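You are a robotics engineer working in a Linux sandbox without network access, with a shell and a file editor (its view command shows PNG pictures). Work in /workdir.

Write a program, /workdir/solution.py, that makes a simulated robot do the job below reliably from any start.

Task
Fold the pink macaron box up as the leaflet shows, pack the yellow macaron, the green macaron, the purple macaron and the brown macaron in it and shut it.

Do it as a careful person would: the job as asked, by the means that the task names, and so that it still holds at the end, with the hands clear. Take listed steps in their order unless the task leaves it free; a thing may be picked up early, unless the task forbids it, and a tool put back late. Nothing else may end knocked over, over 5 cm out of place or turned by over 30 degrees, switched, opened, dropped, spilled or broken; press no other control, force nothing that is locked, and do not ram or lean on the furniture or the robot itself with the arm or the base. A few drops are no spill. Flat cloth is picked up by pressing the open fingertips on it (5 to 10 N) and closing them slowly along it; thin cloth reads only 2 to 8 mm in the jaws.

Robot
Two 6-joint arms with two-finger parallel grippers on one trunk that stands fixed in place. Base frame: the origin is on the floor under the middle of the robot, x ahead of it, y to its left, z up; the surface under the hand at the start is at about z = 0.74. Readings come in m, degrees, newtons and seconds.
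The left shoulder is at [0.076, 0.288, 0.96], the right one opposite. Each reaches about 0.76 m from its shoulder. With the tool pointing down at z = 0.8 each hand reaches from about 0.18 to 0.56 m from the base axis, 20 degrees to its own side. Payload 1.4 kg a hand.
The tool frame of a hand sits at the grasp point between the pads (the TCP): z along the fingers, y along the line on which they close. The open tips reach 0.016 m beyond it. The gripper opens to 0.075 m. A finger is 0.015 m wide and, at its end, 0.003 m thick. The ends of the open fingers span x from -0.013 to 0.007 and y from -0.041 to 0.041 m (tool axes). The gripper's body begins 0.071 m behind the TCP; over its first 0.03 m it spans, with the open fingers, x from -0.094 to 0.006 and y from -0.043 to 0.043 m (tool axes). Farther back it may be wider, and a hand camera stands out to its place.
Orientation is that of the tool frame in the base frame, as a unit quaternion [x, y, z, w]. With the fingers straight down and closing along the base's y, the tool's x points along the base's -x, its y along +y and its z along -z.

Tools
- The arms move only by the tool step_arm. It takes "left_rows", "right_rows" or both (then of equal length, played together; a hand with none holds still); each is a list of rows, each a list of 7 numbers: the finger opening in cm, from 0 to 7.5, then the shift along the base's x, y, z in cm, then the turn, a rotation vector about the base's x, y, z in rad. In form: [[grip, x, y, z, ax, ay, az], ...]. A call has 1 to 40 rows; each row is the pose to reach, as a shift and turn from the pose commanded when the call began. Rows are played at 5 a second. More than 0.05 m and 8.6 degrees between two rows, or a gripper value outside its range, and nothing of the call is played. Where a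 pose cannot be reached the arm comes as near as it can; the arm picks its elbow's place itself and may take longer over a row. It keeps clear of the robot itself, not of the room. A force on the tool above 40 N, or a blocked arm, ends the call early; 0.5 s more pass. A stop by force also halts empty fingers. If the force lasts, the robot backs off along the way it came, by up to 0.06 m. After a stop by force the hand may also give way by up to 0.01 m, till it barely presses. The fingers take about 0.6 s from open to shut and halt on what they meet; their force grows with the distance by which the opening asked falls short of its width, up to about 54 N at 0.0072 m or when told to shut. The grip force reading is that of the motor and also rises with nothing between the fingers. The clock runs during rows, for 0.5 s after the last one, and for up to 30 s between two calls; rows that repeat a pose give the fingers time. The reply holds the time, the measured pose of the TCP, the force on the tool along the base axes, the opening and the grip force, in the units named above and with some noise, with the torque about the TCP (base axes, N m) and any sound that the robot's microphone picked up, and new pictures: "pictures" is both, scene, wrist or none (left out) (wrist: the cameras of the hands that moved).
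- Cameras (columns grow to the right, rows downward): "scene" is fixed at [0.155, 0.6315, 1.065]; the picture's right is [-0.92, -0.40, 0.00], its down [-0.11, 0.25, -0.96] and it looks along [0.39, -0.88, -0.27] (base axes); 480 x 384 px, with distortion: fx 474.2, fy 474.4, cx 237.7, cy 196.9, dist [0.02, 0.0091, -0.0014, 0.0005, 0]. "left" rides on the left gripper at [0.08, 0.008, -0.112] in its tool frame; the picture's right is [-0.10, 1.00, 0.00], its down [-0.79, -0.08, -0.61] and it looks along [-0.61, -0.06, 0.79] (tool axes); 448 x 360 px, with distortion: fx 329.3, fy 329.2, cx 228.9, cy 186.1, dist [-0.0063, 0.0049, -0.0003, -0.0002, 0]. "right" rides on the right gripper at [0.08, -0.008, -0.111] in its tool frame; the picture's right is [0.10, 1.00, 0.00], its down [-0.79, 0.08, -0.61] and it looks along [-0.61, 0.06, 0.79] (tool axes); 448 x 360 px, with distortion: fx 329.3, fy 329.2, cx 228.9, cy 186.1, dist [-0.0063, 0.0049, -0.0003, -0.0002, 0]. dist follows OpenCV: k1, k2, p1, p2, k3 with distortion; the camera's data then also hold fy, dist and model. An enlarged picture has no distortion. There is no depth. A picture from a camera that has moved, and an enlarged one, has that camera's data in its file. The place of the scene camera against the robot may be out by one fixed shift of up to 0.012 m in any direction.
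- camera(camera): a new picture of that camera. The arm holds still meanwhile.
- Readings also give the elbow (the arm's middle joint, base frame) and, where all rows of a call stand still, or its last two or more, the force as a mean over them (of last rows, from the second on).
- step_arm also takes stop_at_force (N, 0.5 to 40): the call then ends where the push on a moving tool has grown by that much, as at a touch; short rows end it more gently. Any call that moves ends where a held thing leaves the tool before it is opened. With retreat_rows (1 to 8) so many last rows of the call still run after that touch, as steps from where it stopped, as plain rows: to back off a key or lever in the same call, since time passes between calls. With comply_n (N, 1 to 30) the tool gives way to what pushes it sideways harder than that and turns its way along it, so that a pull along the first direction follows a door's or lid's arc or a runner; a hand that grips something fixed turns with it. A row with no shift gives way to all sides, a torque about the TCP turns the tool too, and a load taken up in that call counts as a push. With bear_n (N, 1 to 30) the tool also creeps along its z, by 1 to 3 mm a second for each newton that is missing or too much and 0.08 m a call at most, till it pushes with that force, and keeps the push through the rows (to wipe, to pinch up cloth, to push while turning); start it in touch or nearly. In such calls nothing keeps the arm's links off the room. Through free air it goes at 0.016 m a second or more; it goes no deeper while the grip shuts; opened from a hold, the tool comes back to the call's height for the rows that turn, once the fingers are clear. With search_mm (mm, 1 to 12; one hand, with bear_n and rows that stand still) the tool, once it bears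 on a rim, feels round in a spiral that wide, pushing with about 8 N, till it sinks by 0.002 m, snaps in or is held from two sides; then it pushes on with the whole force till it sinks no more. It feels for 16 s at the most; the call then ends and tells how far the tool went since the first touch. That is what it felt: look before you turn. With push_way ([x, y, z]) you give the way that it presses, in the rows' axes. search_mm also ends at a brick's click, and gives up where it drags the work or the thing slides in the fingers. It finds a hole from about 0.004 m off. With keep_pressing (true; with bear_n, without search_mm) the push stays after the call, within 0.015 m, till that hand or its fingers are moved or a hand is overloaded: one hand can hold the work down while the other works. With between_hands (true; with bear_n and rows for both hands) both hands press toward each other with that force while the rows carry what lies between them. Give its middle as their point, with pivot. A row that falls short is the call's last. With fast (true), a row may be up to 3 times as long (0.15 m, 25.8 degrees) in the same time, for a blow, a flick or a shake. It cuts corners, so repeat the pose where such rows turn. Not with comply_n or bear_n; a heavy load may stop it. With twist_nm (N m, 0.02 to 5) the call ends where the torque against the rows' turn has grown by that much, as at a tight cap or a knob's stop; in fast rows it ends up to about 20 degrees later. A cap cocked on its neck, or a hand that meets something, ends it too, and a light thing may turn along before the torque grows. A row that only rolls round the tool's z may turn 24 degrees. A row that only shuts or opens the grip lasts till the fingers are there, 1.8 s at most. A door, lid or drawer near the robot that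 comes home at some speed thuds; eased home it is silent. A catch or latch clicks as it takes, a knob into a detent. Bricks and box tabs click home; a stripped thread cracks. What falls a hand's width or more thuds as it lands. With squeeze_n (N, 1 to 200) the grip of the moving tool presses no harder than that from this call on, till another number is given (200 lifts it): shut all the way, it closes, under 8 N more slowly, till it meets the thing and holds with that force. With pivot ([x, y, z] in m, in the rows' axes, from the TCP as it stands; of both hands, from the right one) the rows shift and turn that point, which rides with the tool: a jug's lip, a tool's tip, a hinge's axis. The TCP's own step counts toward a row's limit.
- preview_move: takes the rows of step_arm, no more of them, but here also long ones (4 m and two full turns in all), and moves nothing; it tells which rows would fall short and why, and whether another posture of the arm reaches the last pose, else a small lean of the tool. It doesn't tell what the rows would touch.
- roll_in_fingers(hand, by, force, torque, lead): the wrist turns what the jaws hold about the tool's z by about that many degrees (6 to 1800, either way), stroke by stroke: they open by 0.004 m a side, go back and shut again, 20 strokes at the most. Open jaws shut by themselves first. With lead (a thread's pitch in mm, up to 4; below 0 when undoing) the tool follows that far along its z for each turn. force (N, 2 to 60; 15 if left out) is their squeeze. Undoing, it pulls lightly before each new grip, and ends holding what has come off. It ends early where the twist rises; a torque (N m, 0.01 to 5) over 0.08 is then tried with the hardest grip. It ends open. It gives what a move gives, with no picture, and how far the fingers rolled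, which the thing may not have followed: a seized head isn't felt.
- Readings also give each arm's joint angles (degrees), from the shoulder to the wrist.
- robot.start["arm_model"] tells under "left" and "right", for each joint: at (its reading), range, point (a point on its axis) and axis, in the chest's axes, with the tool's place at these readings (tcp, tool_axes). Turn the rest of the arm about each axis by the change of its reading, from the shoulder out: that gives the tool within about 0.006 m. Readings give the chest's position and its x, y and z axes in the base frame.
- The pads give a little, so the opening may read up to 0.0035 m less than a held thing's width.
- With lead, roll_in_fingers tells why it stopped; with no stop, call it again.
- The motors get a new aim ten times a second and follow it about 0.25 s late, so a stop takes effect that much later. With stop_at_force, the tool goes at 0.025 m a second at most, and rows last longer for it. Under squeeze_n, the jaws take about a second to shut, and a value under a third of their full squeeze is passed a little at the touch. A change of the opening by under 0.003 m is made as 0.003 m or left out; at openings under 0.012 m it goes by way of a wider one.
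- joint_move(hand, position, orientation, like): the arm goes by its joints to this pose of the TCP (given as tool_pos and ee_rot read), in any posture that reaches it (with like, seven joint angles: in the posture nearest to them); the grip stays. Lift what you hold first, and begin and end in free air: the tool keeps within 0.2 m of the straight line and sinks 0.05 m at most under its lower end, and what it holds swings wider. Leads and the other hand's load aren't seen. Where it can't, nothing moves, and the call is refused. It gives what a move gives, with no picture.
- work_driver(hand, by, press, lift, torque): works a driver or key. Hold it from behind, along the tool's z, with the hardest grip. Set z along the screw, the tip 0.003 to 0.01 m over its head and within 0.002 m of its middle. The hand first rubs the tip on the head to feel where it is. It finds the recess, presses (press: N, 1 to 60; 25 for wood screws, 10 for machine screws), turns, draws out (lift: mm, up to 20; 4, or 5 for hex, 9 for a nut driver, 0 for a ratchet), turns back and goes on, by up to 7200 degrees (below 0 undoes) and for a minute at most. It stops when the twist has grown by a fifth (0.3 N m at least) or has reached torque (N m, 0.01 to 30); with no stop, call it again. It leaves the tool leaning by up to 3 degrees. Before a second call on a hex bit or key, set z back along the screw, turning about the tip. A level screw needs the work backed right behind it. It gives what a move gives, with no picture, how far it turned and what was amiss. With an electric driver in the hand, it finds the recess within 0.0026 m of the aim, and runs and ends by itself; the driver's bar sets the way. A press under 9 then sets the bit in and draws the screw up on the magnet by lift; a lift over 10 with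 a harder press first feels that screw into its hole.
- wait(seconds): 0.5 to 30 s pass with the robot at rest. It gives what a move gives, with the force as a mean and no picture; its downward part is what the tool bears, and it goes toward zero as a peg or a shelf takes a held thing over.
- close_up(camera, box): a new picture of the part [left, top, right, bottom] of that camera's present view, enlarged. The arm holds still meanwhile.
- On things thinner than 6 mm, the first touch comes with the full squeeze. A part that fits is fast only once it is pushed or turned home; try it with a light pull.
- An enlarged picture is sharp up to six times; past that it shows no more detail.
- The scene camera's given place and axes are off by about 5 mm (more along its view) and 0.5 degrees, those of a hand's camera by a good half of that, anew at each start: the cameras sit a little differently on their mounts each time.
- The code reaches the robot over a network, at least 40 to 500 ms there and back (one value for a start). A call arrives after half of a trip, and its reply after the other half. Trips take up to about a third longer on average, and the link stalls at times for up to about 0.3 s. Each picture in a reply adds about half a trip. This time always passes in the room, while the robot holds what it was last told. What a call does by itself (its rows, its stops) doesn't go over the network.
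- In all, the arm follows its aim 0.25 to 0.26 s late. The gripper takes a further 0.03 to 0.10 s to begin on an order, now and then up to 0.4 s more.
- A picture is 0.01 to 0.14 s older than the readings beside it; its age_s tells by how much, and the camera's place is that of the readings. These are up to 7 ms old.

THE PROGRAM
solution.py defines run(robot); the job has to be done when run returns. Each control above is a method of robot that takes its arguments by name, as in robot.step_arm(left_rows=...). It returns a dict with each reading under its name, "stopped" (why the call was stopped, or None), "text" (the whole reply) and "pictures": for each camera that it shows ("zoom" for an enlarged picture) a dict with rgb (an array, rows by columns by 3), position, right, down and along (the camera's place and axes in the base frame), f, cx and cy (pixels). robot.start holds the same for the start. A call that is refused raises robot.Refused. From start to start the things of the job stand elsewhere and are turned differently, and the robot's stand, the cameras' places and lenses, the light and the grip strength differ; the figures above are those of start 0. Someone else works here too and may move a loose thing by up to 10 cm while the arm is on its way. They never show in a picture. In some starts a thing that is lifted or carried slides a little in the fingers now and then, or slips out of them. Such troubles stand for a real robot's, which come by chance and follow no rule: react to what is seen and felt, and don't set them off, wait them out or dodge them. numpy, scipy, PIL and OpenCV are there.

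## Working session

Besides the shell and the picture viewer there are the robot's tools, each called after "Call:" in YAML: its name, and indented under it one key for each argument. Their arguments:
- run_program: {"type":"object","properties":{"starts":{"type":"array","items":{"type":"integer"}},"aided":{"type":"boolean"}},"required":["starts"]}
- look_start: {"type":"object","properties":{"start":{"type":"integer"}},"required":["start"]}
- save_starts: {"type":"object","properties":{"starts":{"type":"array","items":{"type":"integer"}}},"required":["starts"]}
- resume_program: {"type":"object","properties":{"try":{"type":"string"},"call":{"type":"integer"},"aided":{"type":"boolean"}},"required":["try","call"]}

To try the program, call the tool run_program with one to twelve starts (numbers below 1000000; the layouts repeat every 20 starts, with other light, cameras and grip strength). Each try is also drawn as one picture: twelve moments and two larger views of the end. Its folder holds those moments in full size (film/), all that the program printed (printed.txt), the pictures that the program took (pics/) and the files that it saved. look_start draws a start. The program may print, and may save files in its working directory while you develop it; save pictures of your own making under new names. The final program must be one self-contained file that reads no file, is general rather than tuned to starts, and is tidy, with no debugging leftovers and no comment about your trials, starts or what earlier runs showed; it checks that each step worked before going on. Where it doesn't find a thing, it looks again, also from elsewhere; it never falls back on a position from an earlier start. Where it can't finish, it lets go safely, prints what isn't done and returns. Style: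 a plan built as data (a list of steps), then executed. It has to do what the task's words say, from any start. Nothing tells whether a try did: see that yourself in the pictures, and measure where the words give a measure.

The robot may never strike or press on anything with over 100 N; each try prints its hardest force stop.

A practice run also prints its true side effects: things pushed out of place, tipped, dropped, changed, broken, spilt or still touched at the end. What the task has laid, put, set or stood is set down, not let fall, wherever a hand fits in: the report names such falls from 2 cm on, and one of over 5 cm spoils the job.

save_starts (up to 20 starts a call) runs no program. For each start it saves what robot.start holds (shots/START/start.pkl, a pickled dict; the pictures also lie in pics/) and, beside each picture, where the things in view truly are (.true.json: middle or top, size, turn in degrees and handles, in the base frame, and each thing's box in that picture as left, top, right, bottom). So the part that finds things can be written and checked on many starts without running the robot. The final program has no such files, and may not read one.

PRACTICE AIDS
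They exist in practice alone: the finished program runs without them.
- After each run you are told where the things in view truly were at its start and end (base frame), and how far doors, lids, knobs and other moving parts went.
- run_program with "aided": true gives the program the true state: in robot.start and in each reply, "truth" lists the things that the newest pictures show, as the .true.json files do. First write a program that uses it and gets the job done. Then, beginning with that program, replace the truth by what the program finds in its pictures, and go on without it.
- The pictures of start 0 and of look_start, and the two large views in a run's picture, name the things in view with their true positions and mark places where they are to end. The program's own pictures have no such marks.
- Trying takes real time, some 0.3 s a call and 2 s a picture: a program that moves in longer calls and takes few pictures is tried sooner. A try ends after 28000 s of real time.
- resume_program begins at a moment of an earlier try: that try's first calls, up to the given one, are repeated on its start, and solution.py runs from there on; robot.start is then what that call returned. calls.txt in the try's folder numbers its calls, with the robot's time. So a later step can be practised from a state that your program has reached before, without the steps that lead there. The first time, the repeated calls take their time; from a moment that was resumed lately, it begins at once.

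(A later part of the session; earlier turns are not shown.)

```bash
cd /workdir; cat src/c_calibration.py src/d_job.py
```

```text
# ---------------------------------------------------------------- the arms' errors

POSE_SPREADS = dict(x=25, y=25, z=20, roll=6, pitch=6, yaw=6)
POSE_NOISE = vec(.3, .3, .3, .08, .08, .08)


class Sighting:
    """The pose of the flat blank as one view has it."""

    def __init__(self, view, state, reach):
        self.view = view
        view.renew()
        if reach:
            state = search([view], state, reach, reach / 5)
        fit = Fit([view], state, POSE_SPREADS, (20, 14, 9, 5, 3) if reach else (6, 3, 2))
        self.good = fit.count > 40 and fit.share > .55
        self.frame = box_frame(fit.state)
        spread = np.linalg.inv(fit.information + 1e-4 * np.eye(6)) + np.diag(POSE_NOISE ** 2)
        self.weights = np.linalg.cholesky(np.linalg.inv(spread)).T

    def miss(self, errors, blank):
        origin, axes = compose(self.view.camera, inverse(self.view.camera_with(errors)), blank)
        return self.weights @ np.r_[origin - self.frame[0], np.degrees(log_turn(self.frame[1].T @ axes))]


class Fingertips:
    """Where an arm's camera sees the ends of its open fingers."""
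    ENDS = np.array([[5.2, -39.5, 16], [5.2, 39.5, 16]])

    def __init__(self, views):
        self.view = views[0]
        light = np.sort([view.light / view.level for view in views], 0)[-2]
        self.pixels = np.array([self.apex(light, *np.round(pixel).astype(int) - 16)
                                for pixel in self.expected(self.view.arm.errors)])

    @staticmethod
    def apex(light, left, top):
        window = cv2.resize(light[top:top + 32, left:left + 32], None, fx=4, fy=4, interpolation=cv2.INTER_CUBIC)
        dark = window < (np.median(window[:10]) + np.percentile(window, 3)) / 2
        row = min(np.argmax(dark.sum(1) > 3), 119)
        return left + (dark[row + 8] @ np.arange(128) / max(dark[row + 8].sum(), 1) - 1.5) / 4, top + (row - 1.5) / 4

    def expected(self, errors):
        origin, axes = self.view.arm.lens(errors)
        return self.view.pixels((self.ENDS - origin) @ axes)

    def miss(self, errors, blank):
        return np.r_[(self.expected(errors) - self.pixels).ravel() / .7, 0, 0]


def adjust(sightings, state):
    """Sets the arms' errors so that all sightings show one blank on the table; gives its state and each one's miss."""
    arms = list(dict.fromkeys(sighting.view.arm for sighting in sightings))

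    def misses(x):
        errors, blank = dict(zip(arms, USUAL_ERRORS + ERROR_SPREAD * x[3:].reshape(len(arms), -1))), placed(*x[:3])
        return np.array([sighting.miss(errors[sighting.view.arm], blank) for sighting in sightings])

    def cost(x):
        rows = misses(x)
        return np.r_[x[3:], (rows / (1 + (rows ** 2).mean(1, keepdims=True) / 16) ** .25).ravel()]

    first = [[state['x'], state['y'], state['yaw']]] + [(arm.errors - USUAL_ERRORS) / ERROR_SPREAD for arm in arms]
    x = least_squares(cost, np.concatenate(first), max_nfev=12, ftol=1e-3).x
    for arm, change in zip(arms, x[3:].reshape(len(arms), -1)):
        arm.errors = USUAL_ERRORS + ERROR_SPREAD * change
    return dict(zip(('x', 'y', 'yaw'), x[:3])), np.sqrt((misses(x) ** 2).mean(1))


def calibrate(views):
    """Finds one arm's errors from its views of the flat blank; gives the sightings that agree, and the blank's state."""
    views[0].arm.errors = USUAL_ERRORS.copy()
    for view in views:
        view.renew()
    state = search(views[::3], dict(x=320, y=30, yaw=0), 160, 45)
    sightings = [Fingertips(views)]
    for view in views:
        sighting = Sighting(view, state, 40 if len(sightings) < 5 else 20)
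        if sighting.good:
            sightings.append(sighting)
            state, _ = adjust(sightings, state)
    sightings = sightings[:1] + [sighting for sighting in (Sighting(view, state, 0) for view in views) if sighting.good]
    state, misses = adjust(sightings, state)
    return [sighting for sighting, miss in zip(sightings, misses) if miss < 3.5], state


# ---------------------------------------------------------------- what the robot knows

# Poses for the left hand (x, y, z, yaw, lean to x, lean to y); the right hand's are their mirror images.
HOME = (300, 240, 180, 0, 0, 0)
SURVEY = [(280, 160, 160, 0, 0, 30), (290, 180, 100, 0, 10, 50), (300, 40, 140, 30, 20, 55), (265, 140, 90, -30, 0, 10),
          (310, 100, 90, -60, 20, 10), (330, 120, 70, -60, 0, 50), (275, 100, 70, -90, 10, 50),
          (340, 170, 140, -90, 20, 30), (380, 180, 80, -120, -20, 20), (340, 170, 150, -120, 0, -20)]
ALONG, ACROSS, ASIDE = (0, 120, 130, -90, 0, 10), (-20, 115, 125, 0, 5, 12), (0, 210, 150, 0, 0, 12)
SIDES = {'far': 1, 'near': -1}
MACARONS = list(MACARON_COLOURS)


def mirrored(arm, pose):
    u, v, z, yaw, to_u, to_v = pose
    return vec(u, arm.side * v, z), lean(arm.side * yaw, to_u, arm.side * to_v)


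class Job:
    """The hands, the box as last seen, the macarons' places and the hand that pins the card."""

    def __init__(self, robot):
        self.hands = Hands(robot)
        self.left, self.right = self.arms = self.hands.arms
        self.move, self.move_both = self.hands.move, self.hands.move_both
        self.box, self.macarons, self.packed, self.plate = {}, {}, {}, None
        self.holder, self.carrying = None, False

    def use(self, frame):
        for arm in self.arms:
            arm.frame = frame

    def believe(self, **changes):
        """Notes a change of the box, and takes its place on the table as the hands' frame."""
        self.box.update(changes)
        self.use(placed(self.box['x'], self.box['y'], self.box['yaw']))

    def angle(self, *creases):
        return sum(self.box.get(name, 0) for name in creases)

    def rise(self, arm, height=95):
        """Takes the push off a hand and lifts it straight up."""
        arm.tip = FINGERTIP
        place = arm.aimed()
        self.move(arm, (place,), (place + 3 * Z,), (vec(*place[:2], max(place[2] + 3, height)),), step=15)

    def park(self, arm, pose=ALONG):
        self.rise(arm)
        self.move(arm, (*mirrored(arm, pose), 75), step=40, angle=8)
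        if self.holder is arm:
            self.holder = None

    def observe(self, arms, *scans):
        """Looks at the box. Each scan lists choices for creases that may stand far from where they are believed to."""
        views = [self.hands.look(arm) for arm in arms]
        for reach in (0, 20, 120):
            state = search(views, self.box, reach, reach / 3) if reach else self.box
            for _ in range(2):
                for choices in scans:
                    state = scan(views, state, choices)
                spreads = {**dict.fromkeys(state, 5), **dict(x=6, y=6, yaw=3, z=1, roll=.4, pitch=.4)}
                fit = Fit(views, state, spreads, (10, 6, 4, 3))
                state = {key: value for key, value in fit.state.items() if key not in ('z', 'roll', 'pitch')}
            if fit.count > 40 and fit.share > .6:
                self.believe(**state)
                return views
        raise Trouble('the box was not seen')

    def inspect(self, arm, pose, *scans):
        self.park(arm, pose)
        self.observe([arm], *scans)

    def steer(self, arm, place):
        """Leads the tip to a place in free air, and makes up for how far friction leaves it short."""
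        self.move(arm, (place,), step=6, hold=2)
        for _ in range(2):
            miss = place - arm.at()
            if np.linalg.norm(miss) < 2:
                break
            self.move(arm, (arm.aimed() + np.clip(.7 * miss, -4, 4),), hold=2)

    def touch(self, arm, place):
        """Lowers the tip from this place till it bears on something; gives that height."""
        self.move(arm, (place + 2 * Z,), step=6)
        self.move(arm, (place,), step=1)
        for _ in range(12):
            place = place - 1.2 * Z
            self.move(arm, (place,), step=1, hold=2)
            if arm.torques()[1] > 1.6:
                return arm.at()[2]
        raise Trouble('nothing was felt under the finger')

    def track(self, arm, stops):
        """Leads the tip through stops one by one, making up for how far the load has bent the arm."""
        extra = ORIGIN
        for place, *rest in stops:
            self.move(arm, (place + extra, *rest), step=3)
            push, reached = arm.felt()
            if np.linalg.norm(push) < 18:
                extra = np.clip(extra + .8 * (place - reached), -vec(30, 30, 10), vec(30, 30, 10))


# ---------------------------------------------------------------- getting ready

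def survey(job):
    """Learns the arms' errors from views of the flat blank, and finds the blank and the macarons."""
    job.use(WORLD)
    for arm in job.arms:
        job.hands.swing(arm, *mirrored(arm, HOME))
    views, sightings = [], []
    for arm in job.arms:
        pictures = []
        for pose in SURVEY:
            job.move(arm, (*mirrored(arm, pose), 75), step=45, angle=8, hold=2)
            pictures.append(job.hands.picture(arm))
        job.move(arm, mirrored(arm, HOME), step=45, angle=8)
        arm.white = white_of(pictures[:5])
        views += [View(arm, picture) for picture in pictures]
        agreeing, state = calibrate(views[-len(SURVEY):])
        if len(agreeing) < len(SURVEY) - 2:
            raise Trouble('the views of the blank do not agree')
        sightings += agreeing
    state, _ = adjust(sightings, state)
    if max(abs(arm.errors[BASE_SHIFT]).max() for arm in job.arms) > 22:
        raise Trouble('the two hands saw the blank in different places')
    for view in views:
        view.renew()
    job.macarons = row_of_macarons(views)
    if len(job.macarons) < 2:
        raise Trouble('the macarons were not seen')
    job.plate = min(place[0] for place in job.macarons.values()) - 35
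    job.believe(**state)


def row_of_macarons(views):
    """Each macaron's place, as most views have it; things of its colour far from the others do not count."""
    found = {colour: [entry for view in views for entry in find_macarons(view, colour)] for colour in MACARONS}
    every = [place for entries in found.values() for _, place in entries]
    places = {}
    for colour, entries in found.items():
        near = [(score, place) for score, place in entries
                if (abs(place - np.median(every, 0))[:2] < (110, 240)).all()]
        groups = [[(score, place) for score, place in near if np.linalg.norm(place - centre) < 12] for _, centre in near]
        if groups:
            best = max(groups, key=lambda group: sum(score for score, _ in group))
            places[colour] = np.median([place for _, place in best], 0)
    return places


def work_range(job, side):
    """The span of x in which the box has room for work on this side, and the best x within it."""
    if side == 'far':
        low, high = job.plate - 230, min(job.plate - 136, 372)
    else:
        low, high = min(max(job.plate - 176, 345), job.plate - 88), job.plate - 77
    return low, high, min(max(357, low + 8), high - 6)


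def drag(job, x, y):
    """Slides the card to this place, square to the robot, under a finger of each hand."""
    spots = {job.left: (vec(0, 35, 3), lean(-90, 0, 15)), job.right: (vec(20, -195, 3), lean(90, 0, -15))}
    for arm in job.arms:
        job.park(arm)
    job.move_both({arm: [(spot + 90 * Z, axes, 0), (spot + 15 * Z,)] for arm, (spot, axes) in spots.items()})
    for arm, (spot, _) in spots.items():
        spot[2] = job.touch(arm, spot + 2.5 * Z)
    job.move_both({arm: [(spot, None, None, -5 * Z)] for arm, (spot, _) in spots.items()})
    for arm, (spot, _) in spots.items():
        spot[:2] = arm.felt()[1][:2]
    first, last = vec(job.box['x'], job.box['y'], job.box['yaw']), vec(x, y, 0)
    job.use(WORLD)
    paths = {arm: [compose(placed(*first + (last - first) * k), spot) for k in np.linspace(0, 1, 20)] for arm, spot in spots.items()}
    pushes = {arm: 2.8 * unit(path[-1][0] - path[0][0], 10) - 5 * Z for arm, path in paths.items()}
    job.move_both({arm: [(*pose, None, pushes[arm]) for pose in path[1:]] for arm, path in paths.items()}, hold=3)
    for _ in range(4):
        misses = {arm: (path[-1][0] - arm.felt()[1]) * (1, 1, 0) for arm, path in paths.items()}
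        if max(map(np.linalg.norm, misses.values())) < 3:
            break
        job.move_both({arm: [(arm.aimed() + miss + np.clip(-5 - arm.felt()[0][2], -2, 8) / 8 * Z, None, None, pushes[arm])]
                       for arm, miss in misses.items()}, step=4, hold=2)
    job.move_both({arm: [(vec(*arm.felt()[1][:2], spot[2]),)] for arm, (spot, _) in spots.items()})
    job.believe(x=x, y=y, yaw=0)
    for arm in job.arms:
        job.park(arm)
    job.observe(job.arms)


def pin(job, holder):
    """Presses the box's floor on the table with one hand."""
    worker = job.hands.other(holder)
    job.park(worker)
    job.park(holder)
    spot, axes = mirrored(holder, (-12, 20, 0, 0, -12, 28) if job.box['x'] > 325 else (-24, 20, 0, 0, 0, 28))
    job.move(holder, (spot + 90 * Z, axes, 0), (spot + 25 * Z,))
    job.holder = holder
    job.move(holder, (spot + job.touch(holder, spot + 5.5 * Z) * Z, None, None, -26 * Z))
    job.observe([worker])


def station(job, worker, side):
    """Brings the box to where this side can be worked on, and pins it with the other hand."""
    low, high, best = work_range(job, side)
    for _ in range(4):
        if low <= job.box['x'] <= high and abs(job.box['y'] - 20) < 25 and abs(job.box['yaw']) < 7:
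            break
        drag(job, best, 20)
    if job.holder is not job.hands.other(worker):
        pin(job, job.hands.other(worker))
```

```bash
cd /workdir; cat src/e_tray.py
```

```text
# ---------------------------------------------------------------- the sides and their ears

class Crease:
    """A crease on the table, seen in the plane of the finger that folds it."""

    def __init__(self, u, v, outward):
        self.centre, self.outward = vec(u, v, 0), vec(*outward, 0)

    def point(self, out, up):
        return self.centre + out * self.outward + up * Z

    def push(self, inward, up):
        return up * Z - inward * self.outward

    def behind(self, angle, radius, force=0):
        """A stop on the outer face of the flap when it stands at this angle."""
        c, s = cos_sin(angle)
        return self.point(radius * c + 1.5 * s, 1.5 + radius * s - 1.5 * c), None, None, self.push(force * s, force * c)


def reach_table(job, arm, crease, width, axes):
    """Sets the tip down just outside a flap's edge, and takes the height felt there as the crease's."""
    job.move(arm, (crease.point(width + 7, 85), axes, 75), (crease.point(width + 7, 25),))
    crease.centre[2] = job.touch(arm, crease.point(width + 5, 3.5))


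def pry(job, arm, crease, width, angle):
    """Lifts a flat flap by the friction of the pad on its edge, so far that a gap stays under it."""
    height = 2
    for out, force in ((5, 0), (2, 0), (-1, 0), (-1, 1.5), (-1, 3)):
        for _ in range(3):
            job.move(arm, (crease.point(width + out, height), None, None, crease.push(force, 0)), step=1.5)
            miss = arm.at()[2] - crease.centre[2] - 2
            height -= .6 * miss
            if abs(miss) < .7:
                break
    job.move(arm, (crease.point(width - 1, height - 3), None, None, crease.push(3, 0)), step=1, hold=2)

    def arc(z, force=16):
        s = z / width
        c = np.sqrt(1 - s * s)
        return crease.point((width - 1) * c, z), None, None, crease.push(force * c, np.interp(z, [0, 14], [-3, 4]) - force * s)

    top, pinned = width * cos_sin(angle)[1], job.holder.aimed()
    job.move_both({arm: [arc(0)], job.holder: [(pinned, None, None, crease.push(-7.2, -29))]}, hold=2)
    job.move(arm, *map(arc, np.r_[np.arange(.4, 6, .4), np.arange(6, top, 1.2)]), step=3)
    job.move_both({arm: [arc(top, 0), (crease.point(width + 13, width / 2),), (crease.point(width + 9, 4),)],
                   job.holder: [(pinned, None, None, -29 * Z)]}, step=6)


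def fold_side(job, side):
    """Gets under a side and folds it well past upright, since it springs back."""
    arm, s = job.right, SIDES[side]
    station(job, arm, side)
    crease = Crease(71.5 * s, 35 * arm.side, (s, 0))
    arm.tip = vec(7, 37.5 * s * arm.side, 16)
    reach_table(job, arm, crease, 48, lean(-90 * arm.side, 7 * s, 30 * arm.side))
    if job.angle(side) < 7:
        pry(job, arm, crease, 48, 34)
    job.move(arm, (crease.point(52, 2.5),), step=6)
    job.move(arm, (crease.point(45.5, 2.5), None, None, crease.push(4.8, 0)), step=2)
    stops = []
    for angle, depth, force in ((15, 6, 7.2), (22, 7, 8), (30, 8, 8), (42, 10, 8), (58, 12, 6.4)):
        stops.append((crease.behind(angle, 48)[0] - depth * crease.push(-.12, 1), None, None,
                      crease.push(force, .3 * force * cos_sin(angle)[0])))
    job.move(arm, *stops, step=3)
    angles = (75, 95, 115, 132, 144, 153, 160, 162)
    job.track(arm, [crease.behind(angle, 38, np.interp(angle, [130, 150], [5, 8])) for angle in angles])
    job.move(arm, *(crease.behind(angle, 40) for angle in angles[:0:-1]), (crease.point(12, 80),), step=8)
    job.believe(**{side: 90})
    job.inspect(arm, ALONG, [{side: angle, f'{side} front ear': ears, f'{side} back ear': ears}
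                             for angle in range(0, 101, 5) for ears in ((0, -10, -20, -30, -40) if angle > 70 else (0,))])


def fold_ear(job, side, end):
    """Sweeps an ear round with one pad, then pinches it flat against its side."""
    arm, s, name = job.left if end == 'front' else job.right, SIDES[side], f'{side} {end} ear'
    t = arm.side
    station(job, arm, side)

    def sweep(angle, z=None, force=2):
        cos, sin = cos_sin(angle)
        along, outside = vec(-s * sin, t * cos, 0), vec(s * cos, t * sin, 0)
        opening = np.interp(angle, [-30, 30], [60, 30])
        axes = turn(s * t * np.interp(angle, [-10, 30], [0, 38]) * Z) @ lean(-90 * t, 8 * s, 28 * t)
        pad = vec(71.5 * s, 73 * t, z or np.interp(angle, [40, 70], [12, 30])) + 50 * along + 2 * outside
        return pad - s * t * opening / 2 * axes[:, 1], axes, opening, -force * outside

    def jaws(inner, outer, v, z=33, force=0):
        return vec(s * (inner + outer) / 2, t * v, z), lean(-90 * t, 0, 28 * t), outer - inner, -t * force * Y

    job.rise(arm)
    job.move(arm, sweep(-55, 90, 0), sweep(-55, force=0))
    job.move(arm, *map(sweep, range(-45, 76, 15)), step=5)
    job.move(arm, sweep(45, 32, 0), sweep(30, 70, 0), jaws(62, 92, 125, 70), jaws(62, 92, 125), step=12)
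    job.move(arm, jaws(48, 88, 112, force=1), jaws(35, 86, 95, force=2), jaws(33, 86, 78, force=2), step=5)
    job.move(arm, jaws(33, 83, 64, force=2), jaws(37, 77, 53, force=2), jaws(47, 72, 46, force=1), step=4)
    job.move(arm, jaws(61, 72, 46), hold=3)
    job.move(arm, jaws(12, 72, 46), jaws(12, 72, 52, 75), step=8)
    job.believe(**{name: 85})
    job.inspect(arm, ALONG, grid({name: (-40, 110)}))


def square_side(job, side):
    """Pushes a side that leans out back to upright."""
    arm, s = job.left, SIDES[side]
    if job.angle(side) > 87:
        return
    station(job, arm, 'near')
    job.rise(arm)
    arm.tip = vec(0, 30 * s, 16)
    job.move(arm, (vec(92 * s, 40, 100), lean(-90, 0, 28), 60), (vec(92 * s, 40, 36),), (vec(80 * s, 40, 36),),
             (vec(72 * s, 40, 36), None, None, -3 * s * X), step=10, hold=3)
    job.move(arm, (vec(80 * s, 40, 36),), (vec(92 * s, 40, 36),), step=6)
    job.believe(**{side: 89})
    job.inspect(arm, ALONG, grid({side: (75, 95)}))


# ---------------------------------------------------------------- the double front wall

FRONT = ('front', 'ridge', 'inner')
FRONT_CHOICES = grid(dict(front=(15, 65), ridge=(55, 65), inner=(10, 70)), 10) + [dict(front=90, ridge=r, inner=180 - r) for r in (76, 84, 92)]


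def raise_front(job):
    """Gets under the end of the front strip and stands the strip up."""
    arm = job.left
    station(job, arm, 'near')
    crease = Crease(0, 127, (0, 1))
    arm.tip = vec(7, 37.5, 16)
    reach_table(job, arm, crease, 49, lean(0, -10, 7))
    if job.angle(*FRONT) < 8:
        pry(job, arm, crease, 49, 52)

    def under(angle, radius, depth, force):
        c, s = cos_sin(angle)
        return crease.point(radius * c - 50.5, radius * s - depth), None, None, crease.push(force, .3 * force * c)

    job.move(arm, (crease.point(53, 2.5),), step=6)
    job.move(arm, (crease.point(46, 2.5), None, None, crease.push(3, 0)), step=2)
    job.move(arm, under(12, 98, 7, 4), under(25, 96, 10, 4), under(45, 94, 13, 4), under(65, 93, 14, 3.5),
             under(80, 93, 14, 3), under(90, 93, 14, 3), step=3)
    job.move(arm, under(75, 93, 14, 0), under(60, 93, 14, 0), (vec(0, 150, 90),), (vec(0, 150, 110),), step=10)
    job.believe(front=25, ridge=30, inner=0)
    job.inspect(arm, ACROSS, grid(dict(front=(0, 56), ridge=(0, 64)), 8))


def crease_ridge(job):
    """Takes the strip just above the wall's top and bends it there, which makes the wall's top fold first later on."""
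    arm = job.left
    station(job, arm, 'near')

    def jaws(inner, outer, z=52, force=0):
        return vec(-4, (inner + outer) / 2, z), DOWN, outer - inner, -force * Y

    def bent(wall, strip, force=0, opening=0, reach=3):
        (c, s), (cos, sin) = cos_sin(wall), cos_sin(strip)
        return vec(-4, 76.5 + 48.1 * c + reach * cos, 1.5 + 48.1 * s + reach * sin), lean(0, 0, 90 - strip), opening, force * vec(0, s, -c)

    job.rise(arm, 105)
    job.move(arm, jaws(105, 170, 105))
    job.move(arm, jaws(105, 170), jaws(85, 125, force=2), jaws(70, 90, force=3), jaws(66, 78, force=4), step=8)
    job.move(arm, bent(90, 90, -3, reach=2.5), hold=3)
    job.move(arm, *(bent(*stop) for stop in ((80, 92, 1), (70, 94, 2), (60, 96, 4), (45, 100, 5), (30, 104, 6),
                                             (15, 108, 7), (2, 112, 9), (0, 118, 12))), step=5, hold=3)
    job.move(arm, bent(10, 100), bent(30, 100), bent(50, 115), bent(28, 95), bent(28, 95, 0, 25), bent(28, 95, 0, 25, 65), step=6)
    job.believe(front=16, ridge=55)
    job.inspect(arm, ACROSS, grid(dict(front=(0, 56), ridge=(8, 72)), 8))


def roll_front(job):
    """Rolls the inner wall over between the fingers, pinches the double wall and presses its tabs into their slots."""
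    arm = job.left
    station(job, arm, 'near')

    def tips(inner, outer, push=(0, 0)):
        across = vec(*outer) - inner
        return (vec(0, *(across / 2 + inner)), lean(0, 0, -np.degrees(np.arctan2(across[1], across[0]))),
                np.linalg.norm(across), vec(0, *push))

    job.rise(arm, 105)
    job.move(arm, tips((135, 120), (165, 85)))
    job.move(arm, tips((125, 88), (150, 30)), tips((105, 80), (125, 14)), tips((85, 88), (112, 25), (-1, 2)),
             tips((65, 88), (96, 36), (-3, 1)), step=7)
    job.move(arm, tips((50, 78), (80, 41), (-4, 0)), tips((45, 60), (80, 41), (-2.5, -2)), tips((44, 42), (80, 40), (-1, -4)),
             tips((48, 28), (79, 28), (-1, -4)), tips((53, 12), (79, 12), (-1, -2)), step=4, angle=5)
    job.move(arm, (vec(0, 72, 13), None, 0, 4 * Z), hold=6, squeeze_n=200)
    job.move(arm, (vec(0, 73, 13), None, 0, -4 * Z), hold=3, squeeze_n=12)
    for z, force in ((12, 10), (11, 16), (10, 22)):
        job.move(arm, (vec(0, 73, z), None, 0, -force * Z), step=1, hold=3)
    job.move(arm, (vec(0, 73, 11), None, 14, -3 * Z), (vec(0, 73, 12), None, 28), (vec(0, 73, 75),), step=8, squeeze_n=200)
    job.believe(front=90, ridge=82, inner=98)
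    job.inspect(arm, ACROSS, FRONT_CHOICES)


def seat_front(job):
    """Presses the top of the double wall flat, which sinks the tabs fully."""
    arm = job.left
    job.park(job.right, ASIDE)
    job.inspect(arm, ALONG)
    arm.tip = vec(-2, 0, 16)
    job.move(arm, (vec(0, 68, 90), lean(-90, 0, -17), 0), (vec(0, 67, 58),))
    job.move(arm, *((vec(0, 67, z), None, None, force * vec(0, -.22, -1)) for z, force in ((54, 3), (54, 12), (53, 20), (52, 25))),
             step=1, hold=2)
    job.move(arm, (vec(0, 69, 52),), (vec(0, 69, 75),), step=8)
    job.believe(front=90, ridge=92, inner=88)
    job.inspect(arm, ACROSS, FRONT_CHOICES)
```

```bash
cd /workdir; cat src/f_lid.py src/g_pack.py src/y_plan.py
```

```text
# ---------------------------------------------------------------- the back wall and the lid

END_ON = np.array([[-1., 0, 0], [0, 0, 1], [0, 1, 0]])
BEHIND = (-60, 300, 190, 0, 0, 40)
LID_CHOICES = grid(dict(back=(0, 48), lid=(0, 30)), 6)


def tipped(angle):
    """The box's frame when it is tipped forward over its front edge."""
    origin, axes = about(78 * Y, turn(-angle * X))
    return origin + min(angle, 3) * Z, axes


def wall_grip(tilt, opening=0, z=20):
    return *compose(tipped(tilt), (vec(0, 73, z), DOWN)), opening


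def on_panel(name, angles, u, v, opening, tilt=0, roll=0, up=0):
    """A stop with the fingers on both faces of a panel, pointing toward the box."""
    return *compose(panel_frames(angles, tipped(tilt))[name], (vec(u, v, 1.5 + up), END_ON @ turn(roll * Z))), opening


def under_lid(back, lid, slope, along=15, gap=0, force=0, tilt=0):
    """A stop with the shut fingers, at this slope, against the lid's outer face."""
    place, axes = compose(panel_frames(dict(back=back, lid=lid), tipped(tilt))['lid'], (vec(0, -124.7 - along, -2.5 - gap), np.eye(3)))
    return place, turn(-20 * cos_sin(slope)[0] * Z) @ lean(0, 0, slope - 90), 0, force * axes[:, 2]


def take_box(job, z=20):
    """Takes the double front wall in the left hand."""
    if job.carrying:
        return
    job.inspect(job.left, ACROSS)
    job.move(job.left, (vec(0, 73, 85), DOWN, 36))
    job.move(job.left, wall_grip(0, 36, z), wall_grip(0, 0, z), step=15, hold=4, squeeze_n=35)
    job.carrying = True
    if not 4 < job.left.width < 14:
        raise Trouble('the front wall is not in the fingers')


def carry_box(job, y, yaw=0, z=20, x=340):
    job.move(job.left, wall_grip(3, 0, z))
    job.believe(x=np.clip(x, job.plate - 215, job.plate - 112), y=y, yaw=yaw)
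    job.move(job.left, wall_grip(3, 0, z), wall_grip(0, 0, z), step=15)


def release_box(job):
    place = job.left.aimed()
    job.move(job.left, (place, None, 26), hold=2, squeeze_n=200)
    job.carrying = False
    job.rise(job.left)


def raise_back(job, y):
    """Tips the box forward, gets a finger under the back wall's top and folds the wall up as the box comes down."""
    left, right = job.arms
    job.park(right, BEHIND)
    take_box(job)
    carry_box(job, y)
    job.move(right, (vec(0, -360, 130), lean(0, 0, -30), 0), (vec(0, -350, 60), lean(0, 0, -55)))
    job.move(left, *map(wall_grip, (3, 14, 28, 42)))
    job.move(right, under_lid(0, 0, 20, 100, 80, tilt=42), under_lid(0, 0, 14, gap=15, tilt=42))
    way = ((0, 3, 14, 42), (8, 8, 14, 31), (18, 10, 14, 20), (28, 10, 14, 10), (40, 10, 15, -2))
    job.move_both({right: [under_lid(back, lid, slope, force=min(back / 4, 3.5), tilt=tilt) for back, lid, slope, tilt in way],
                   left: [wall_grip(tilt) for *_, tilt in way]}, step=50, angle=12)
    job.move(right, *(under_lid(back, 10, slope, force=3.8) for back, slope in ((55, 20), (72, 28), (90, 35))), step=6)
    job.move_both({right: [under_lid(72, 10, 28), under_lid(55, 10, 20), under_lid(42, 10, 15), under_lid(36, 10, 15, 50, 22)],
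                   left: [wall_grip(0)]}, step=8)
    job.believe(back=36, lid=10)
    job.move(right, under_lid(36, 10, 20, 100, 65), under_lid(36, 10, 35, 220, 50))
    job.inspect(right, BEHIND, LID_CHOICES)


def bend_wing(job, side):
    """Takes a wing of the raised lid between the fingers and rolls it round its crease."""
    arm, s, name = job.right, SIDES[side], f'{side} wing'
    take_box(job)
    tilt, roll, first = (0, 0, 0) if side == 'far' else (12, -180, 45)
    carry_box(job, *((90, 0) if side == 'far' else (100, -10)))
    job.move(job.left, wall_grip(tilt))

    def wing(angle, v=-232, opening=0):
        return on_panel(name, {**job.box, name: angle}, 86 * s, v, opening, tilt, roll)

    def beyond(u, roll):
        return on_panel('lid', job.box, u, -345, 70, tilt, roll)

    way = [beyond(0, 0)] + ([] if side == 'far' else [beyond(0, -45), beyond(-40, -90)])
    job.move(arm, *way)
    job.move(arm, wing(first, -335, 70), wing(first, opening=70), wing(first), step=20, hold=3)
    job.move(arm, *map(wing, range(130, first, -10)[::-1]))
    job.move(arm, *map(wing, range(120, 69, -10)), wing(70, opening=20), wing(70, -335, 20), step=15)
    job.move(arm, *way[::-1][:2])
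    job.move(job.left, wall_grip(0))
    job.believe(**{name: 68})
    job.inspect(arm, BEHIND, grid({name: (0, 90)}))


def bend_flap(job):
    """Takes the tuck flap between the fingers and bends it over while laying the lid down."""
    arm = job.right
    take_box(job)
    carry_box(job, 60, x=320)
    back, lid = job.angle('back'), job.angle('lid')

    def flap(angle, lowered=1, opening=0, v=-278):
        return on_panel('flap', dict(back=back + (4 - back) * lowered, lid=lid * (1 - lowered), flap=angle), -20, v, opening)

    job.move(arm, flap(0, 0, 70, -345))
    job.move(arm, flap(0, 0, 70), flap(0, 0), step=15, hold=3)
    job.move(arm, *(flap(7 * k, k / 10) for k in range(1, 11)), *map(flap, range(75, 131, 5)))
    job.move(arm, *map(flap, range(120, 69, -10)), flap(70, 1, 30), flap(70, 1, 30, -330))
    job.believe(back=16, lid=4, flap=67)
    job.inspect(arm, BEHIND, grid(dict(back=(0, 36), lid=(0, 12)), 6), grid(dict(flap=(0, 90))))


def pin_lid(job):
    """Presses the lid flat on the table with the left hand, which lifts the box's front a little."""
    arm = job.left
    if job.carrying:
        release_box(job)
    job.park(job.right, OVER_LID)
    job.move(arm, (vec(-12, -120, 110), lean(0, -12, 28), 0), (vec(-12, -163, 45),))
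    job.move(arm, (vec(-12, -163, 14),), step=5)
    job.holder = arm
    job.move(arm, (vec(-12, -163, job.touch(arm, vec(-12, -163, 7))), None, None, -24 * Z))
    job.believe(back=7, lid=0)
    job.observe([job.right], TRAY_TILTS)


OVER_LID = (0, 290, 130, -90, 0, 20)
TRAY_TILTS = [dict(roll=angle, back=angle, z=76.5 * cos_sin(angle)[1]) for angle in (0, 3, 6, 9, 12)]


def press_wing(job, side):
    """Folds a wing flat on the pinned lid, so that it springs back to upright only."""
    arm, s, name = job.right, SIDES[side], f'{side} wing'
    if job.holder is None:
        pin_lid(job)
    crease = Crease(67.2 * s, -220, (s, 0))
    arm.tip = vec(7, -37.5 * s, 16)
    job.move(arm, (crease.point(30, 75), lean(90, 7 * s, -30), 75), (crease.point(30, 28),))
    job.track(arm, [crease.behind(angle, 31, force) for angle, force in
                    ((70, 0), (90, 2.5), (110, 4.5), (130, 6), (145, 7), (158, 8), (168, 10), (174, 13))])
    job.move(arm, *(crease.behind(angle, 33) for angle in (165, 145, 120, 95)), (crease.point(12, 76),), step=8)
    job.believe(**{name: 96})
    job.inspect(arm, OVER_LID, TRAY_TILTS, grid({name: (0, 110)}))


def unpin_lid(job):
    job.park(job.right, BEHIND)
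    place = job.left.aimed()
    job.move(job.left, (place,), (place + 3 * Z,), (place + vec(0, 15, 40),), (vec(0, -100, 110),), step=12)
    job.holder = None
    job.believe(back=14, lid=3)
    job.park(job.left, ACROSS)
    job.observe(job.arms, grid(dict(back=(0, 36), lid=(0, 12)), 6))


def shut_lid(job):
    """Pushes the lid down with one hand while a leaning finger of the other guides the flap in behind the front wall."""
    left, right = job.arms

    def horn(angle, out=0, force=0):
        c, s = cos_sin(angle)
        opening = 9.8 * c + 21.2 * s + 2.5
        return vec(0, 78 - opening / 2 * c + out * s, 30 + opening / 2 * s + out * c), lean(0, 0, angle), opening, -force * Y

    def lid(angle, slope, force=0, forward=0, back=90, gap=0):
        place, axes, opening, push = under_lid(back, angle, slope, 48, gap, force)
        return place, axes, opening, push + forward * Y

    job.park(right, BEHIND)
    take_box(job, 30)
    carry_box(job, 100, z=30)
    job.move(right, under_lid(36, 10, 35, 220, 50), under_lid(36, 10, 20, 100, 65))
    job.move(right, lid(10, 15, back=36, gap=12), step=15)
    job.move(right, lid(10, 15, back=38), lid(13, 20, 1.5, back=55), lid(16, 28, 2.5, back=72), lid(19, 35, 3, back=88), step=6)
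    job.move(right, lid(26, 40, 4.5), step=4)
    job.move(left, *(horn(angle, force=2) for angle in (0, 12, 25, 38, 50)), angle=4)
    job.move(right, lid(42, 48, 4.5), lid(55, 54, 4.5), lid(68, 58, 5), step=3)
    for leaning, angle, force, forward in ((40, 68, 6, 0), (30, 68, 7, 1), (20, 70, 8, 1), (16, 76, 10, 1), (20, 80, 11, 1)):
        job.move_both({left: [horn(leaning)], right: [lid(angle, 60, force, forward)]}, step=2, angle=3, hold=2)
    job.move_both({left: [horn(28), horn(28, 10), horn(28, 60)], right: [lid(82, 62, 8, 2)]}, step=6, squeeze_n=200)
    job.carrying = False
    job.move(right, lid(86, 65, 9, 2), lid(90, 65, 12, 2), step=3, hold=3)
    job.move(right, lid(90, 65), lid(90, 65, gap=60), step=3)
    job.believe(back=89, lid=91, flap=87)
    job.park(right, ASIDE)
    job.park(left, ACROSS)
    job.observe(job.arms, grid(dict(back=(50, 90), lid=(40, 90)), 10))


# ---------------------------------------------------------------- the macarons

SLOTS = [vec(u, v, 3) for u in (27, -27) for v in (-30, 26)]
PEEK = (-5, 40, 130, 0, 10, 8)


def in_box(job, place):
    origin, axes = box_frame(job.box)
    return (place - origin) @ axes


def look_inside(job, arm):
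    """Notes which macarons lie in the box, and where."""
    job.park(arm, PEEK)
    view, = job.observe([arm])
    job.packed = {}
    for colour in MACARONS:
        for _, place in find_macarons(view, colour, 3):
            if abs(in_box(job, place)[:2]).max() < 55:
                job.packed.setdefault(colour, in_box(job, place))


def seek_macaron(job, colour):
    """Looks for a macaron from both sides."""
    views = []
    for arm in job.arms:
        job.use(WORLD)
        for pose in ((job.plate - 130, 150, 200, 0, 0, 25), (job.plate - 130, 150, 200, 25, 0, 25)):
            job.park(arm, pose)
            views.append(job.hands.look(arm))
        job.believe()
        job.park(arm, ASIDE)
    place = row_of_macarons(views).get(colour)
    if place is None:
        raise Trouble(f'the {colour} macaron was not seen')
    job.macarons[colour] = place


def hover_over(job, arm, colour, axes):
    """Brings the open fingers just over a macaron, looking again on the way; gives its place."""
    place = job.macarons[colour]
    job.move(arm, (vec(*place[:2], 110) - 40 * X, axes, 70), step=40)
    for height in (70, 36, 36, 36):
        job.move(arm, (place - height * axes[:, 2] + 6.5 * Z,), hold=2)
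        found = [seen for _, seen in find_macarons(job.hands.look(arm), colour) if np.linalg.norm(seen - place) < 130]
        if not found:
            break
        moved, place = np.linalg.norm(found[0] - place), found[0]
        if height == 36 and moved < 5:
            return place
        if moved > 15:
            job.rise(arm, 70)
    del job.macarons[colour]
    raise Trouble(f'the {colour} macaron is not where it was')


def pack_macaron(job, colour):
    """Takes a macaron gently by its rim and sets it down in the freest corner of the box."""
    if job.carrying:
        release_box(job)
    if colour not in job.macarons:
        seek_macaron(job, colour)
    place = job.macarons[colour]
    arm = job.left if place[1] > 10 else job.right
    job.park(job.hands.other(arm), ASIDE)
    look_inside(job, arm)
    if colour in job.packed:
        return
    leaning = np.interp(np.linalg.norm((place - arm.chain.points[0])[:2]), [460, 600], [16, 36])
    job.use(WORLD)
    place = hover_over(job, arm, colour, lean(0, -leaning))
    job.steer(arm, place + 30 * Z)
    job.steer(arm, place + 6.5 * Z)
    job.move(arm, (None, None, 0), hold=8, squeeze_n=3)
    del job.macarons[colour]
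    if not 38 < arm.width < 52:
        job.move(arm, (None, None, 70), squeeze_n=200)
        raise Trouble(f'the {colour} macaron is not in the fingers')
    opening = arm.width + 8
    job.move(arm, (vec(*place[:2], 62),), step=12, hold=0)
    job.believe()
    slot = max(SLOTS, key=lambda slot: min([50] + [np.linalg.norm(slot - other) for other in job.packed.values()]) // 10)
    job.move(arm, (vec(*slot[:2], 62), lean(0, -max(leaning - 8, 16))), step=20)
    job.steer(arm, slot + 40 * Z)
    job.steer(arm, slot + 8.5 * Z)
    job.move(arm, (None, None, opening), hold=3)
    job.move(arm, (vec(*slot[:2], 60),), step=10)
    job.move(arm, (None, None, 75), squeeze_n=200)
    look_inside(job, arm)


# ---------------------------------------------------------------- the plan

Step = namedtuple('Step', 'name action arguments done tries')


def stands(creases, low, high=180):
    """A check that these creases together are folded so far."""
    return lambda job: low <= job.angle(*creases) <= high


def holds(colour):
    return lambda job: colour in job.packed


def build_plan():
    plan = [Step('find the blank and the macarons', survey, (), lambda job: bool(job.box), 3)]
    plan += [Step(f'fold the {side} side up', fold_side, (side,), stands([side], 75), 4) for side in SIDES]
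    plan += [Step(f'fold the {side} {end} ear in', fold_ear, (side, end), stands([f'{side} {end} ear'], 65), 3)
             for side, end in (('near', 'back'), ('far', 'back'), ('far', 'front'), ('near', 'front'))]
    plan += [Step('raise the front wall', raise_front, (), stands(FRONT, 35), 4),
             Step('crease the top of the front wall', crease_ridge, (), stands(['ridge', 'inner'], 42), 2)]
    plan += [Step(f'set the {side} side upright', square_side, (side,), stands([side], 85), 2) for side in SIDES]
    plan += [Step('roll the inner wall into its slots', roll_front, (), stands(FRONT, 255, 285), 3),
             Step('seat the front wall', seat_front, (), stands(FRONT, 255, 285), 1),
             Step('raise the back wall', raise_back, (100,), stands(['back'], 26), 3)]
    plan += [Step(f'bend the {side} wing of the lid', bend_wing, (side,), stands([f'{side} wing'], 50), 3) for side in SIDES]
    plan += [Step('bend the tuck flap', bend_flap, (), stands(['flap'], 55), 2)]
    plan += [Step(f'crease the {side} wing', press_wing, (side,), stands([f'{side} wing'], 88), 3) for side in SIDES]
    plan += [Step('let the lid go', unpin_lid, (), stands(FRONT, 255, 285), 1),
             Step('raise the back wall again', raise_back, (30,), stands(['back'], 26), 3)]
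    plan += [Step(f'pack the {colour} macaron', pack_macaron, (colour,), holds(colour), 4) for colour in MACARONS]
    plan += [Step('shut the lid', shut_lid, (), lambda job: job.angle('back') > 82 and job.angle('back', 'lid') > 175, 1)]
    return plan


def perform(job, step):
    """Tries a step till its check holds; says whether it does."""
    for _ in range(step.tries):
        try:
            step.action(job, *step.arguments)
        except (Trouble, job.hands.robot.Refused) as trouble:
            print(f'{step.name}: {trouble}')
            return False
        if step.done(job):
            return True
    return False


def run(robot):
    job, plan = Job(robot), build_plan()
    for number, step in enumerate(plan):
        if not perform(job, step):
            print('Not done: ' + '; '.join(step.name for step in plan[number:]))
            return
    print('The box is folded, packed and shut.')
```

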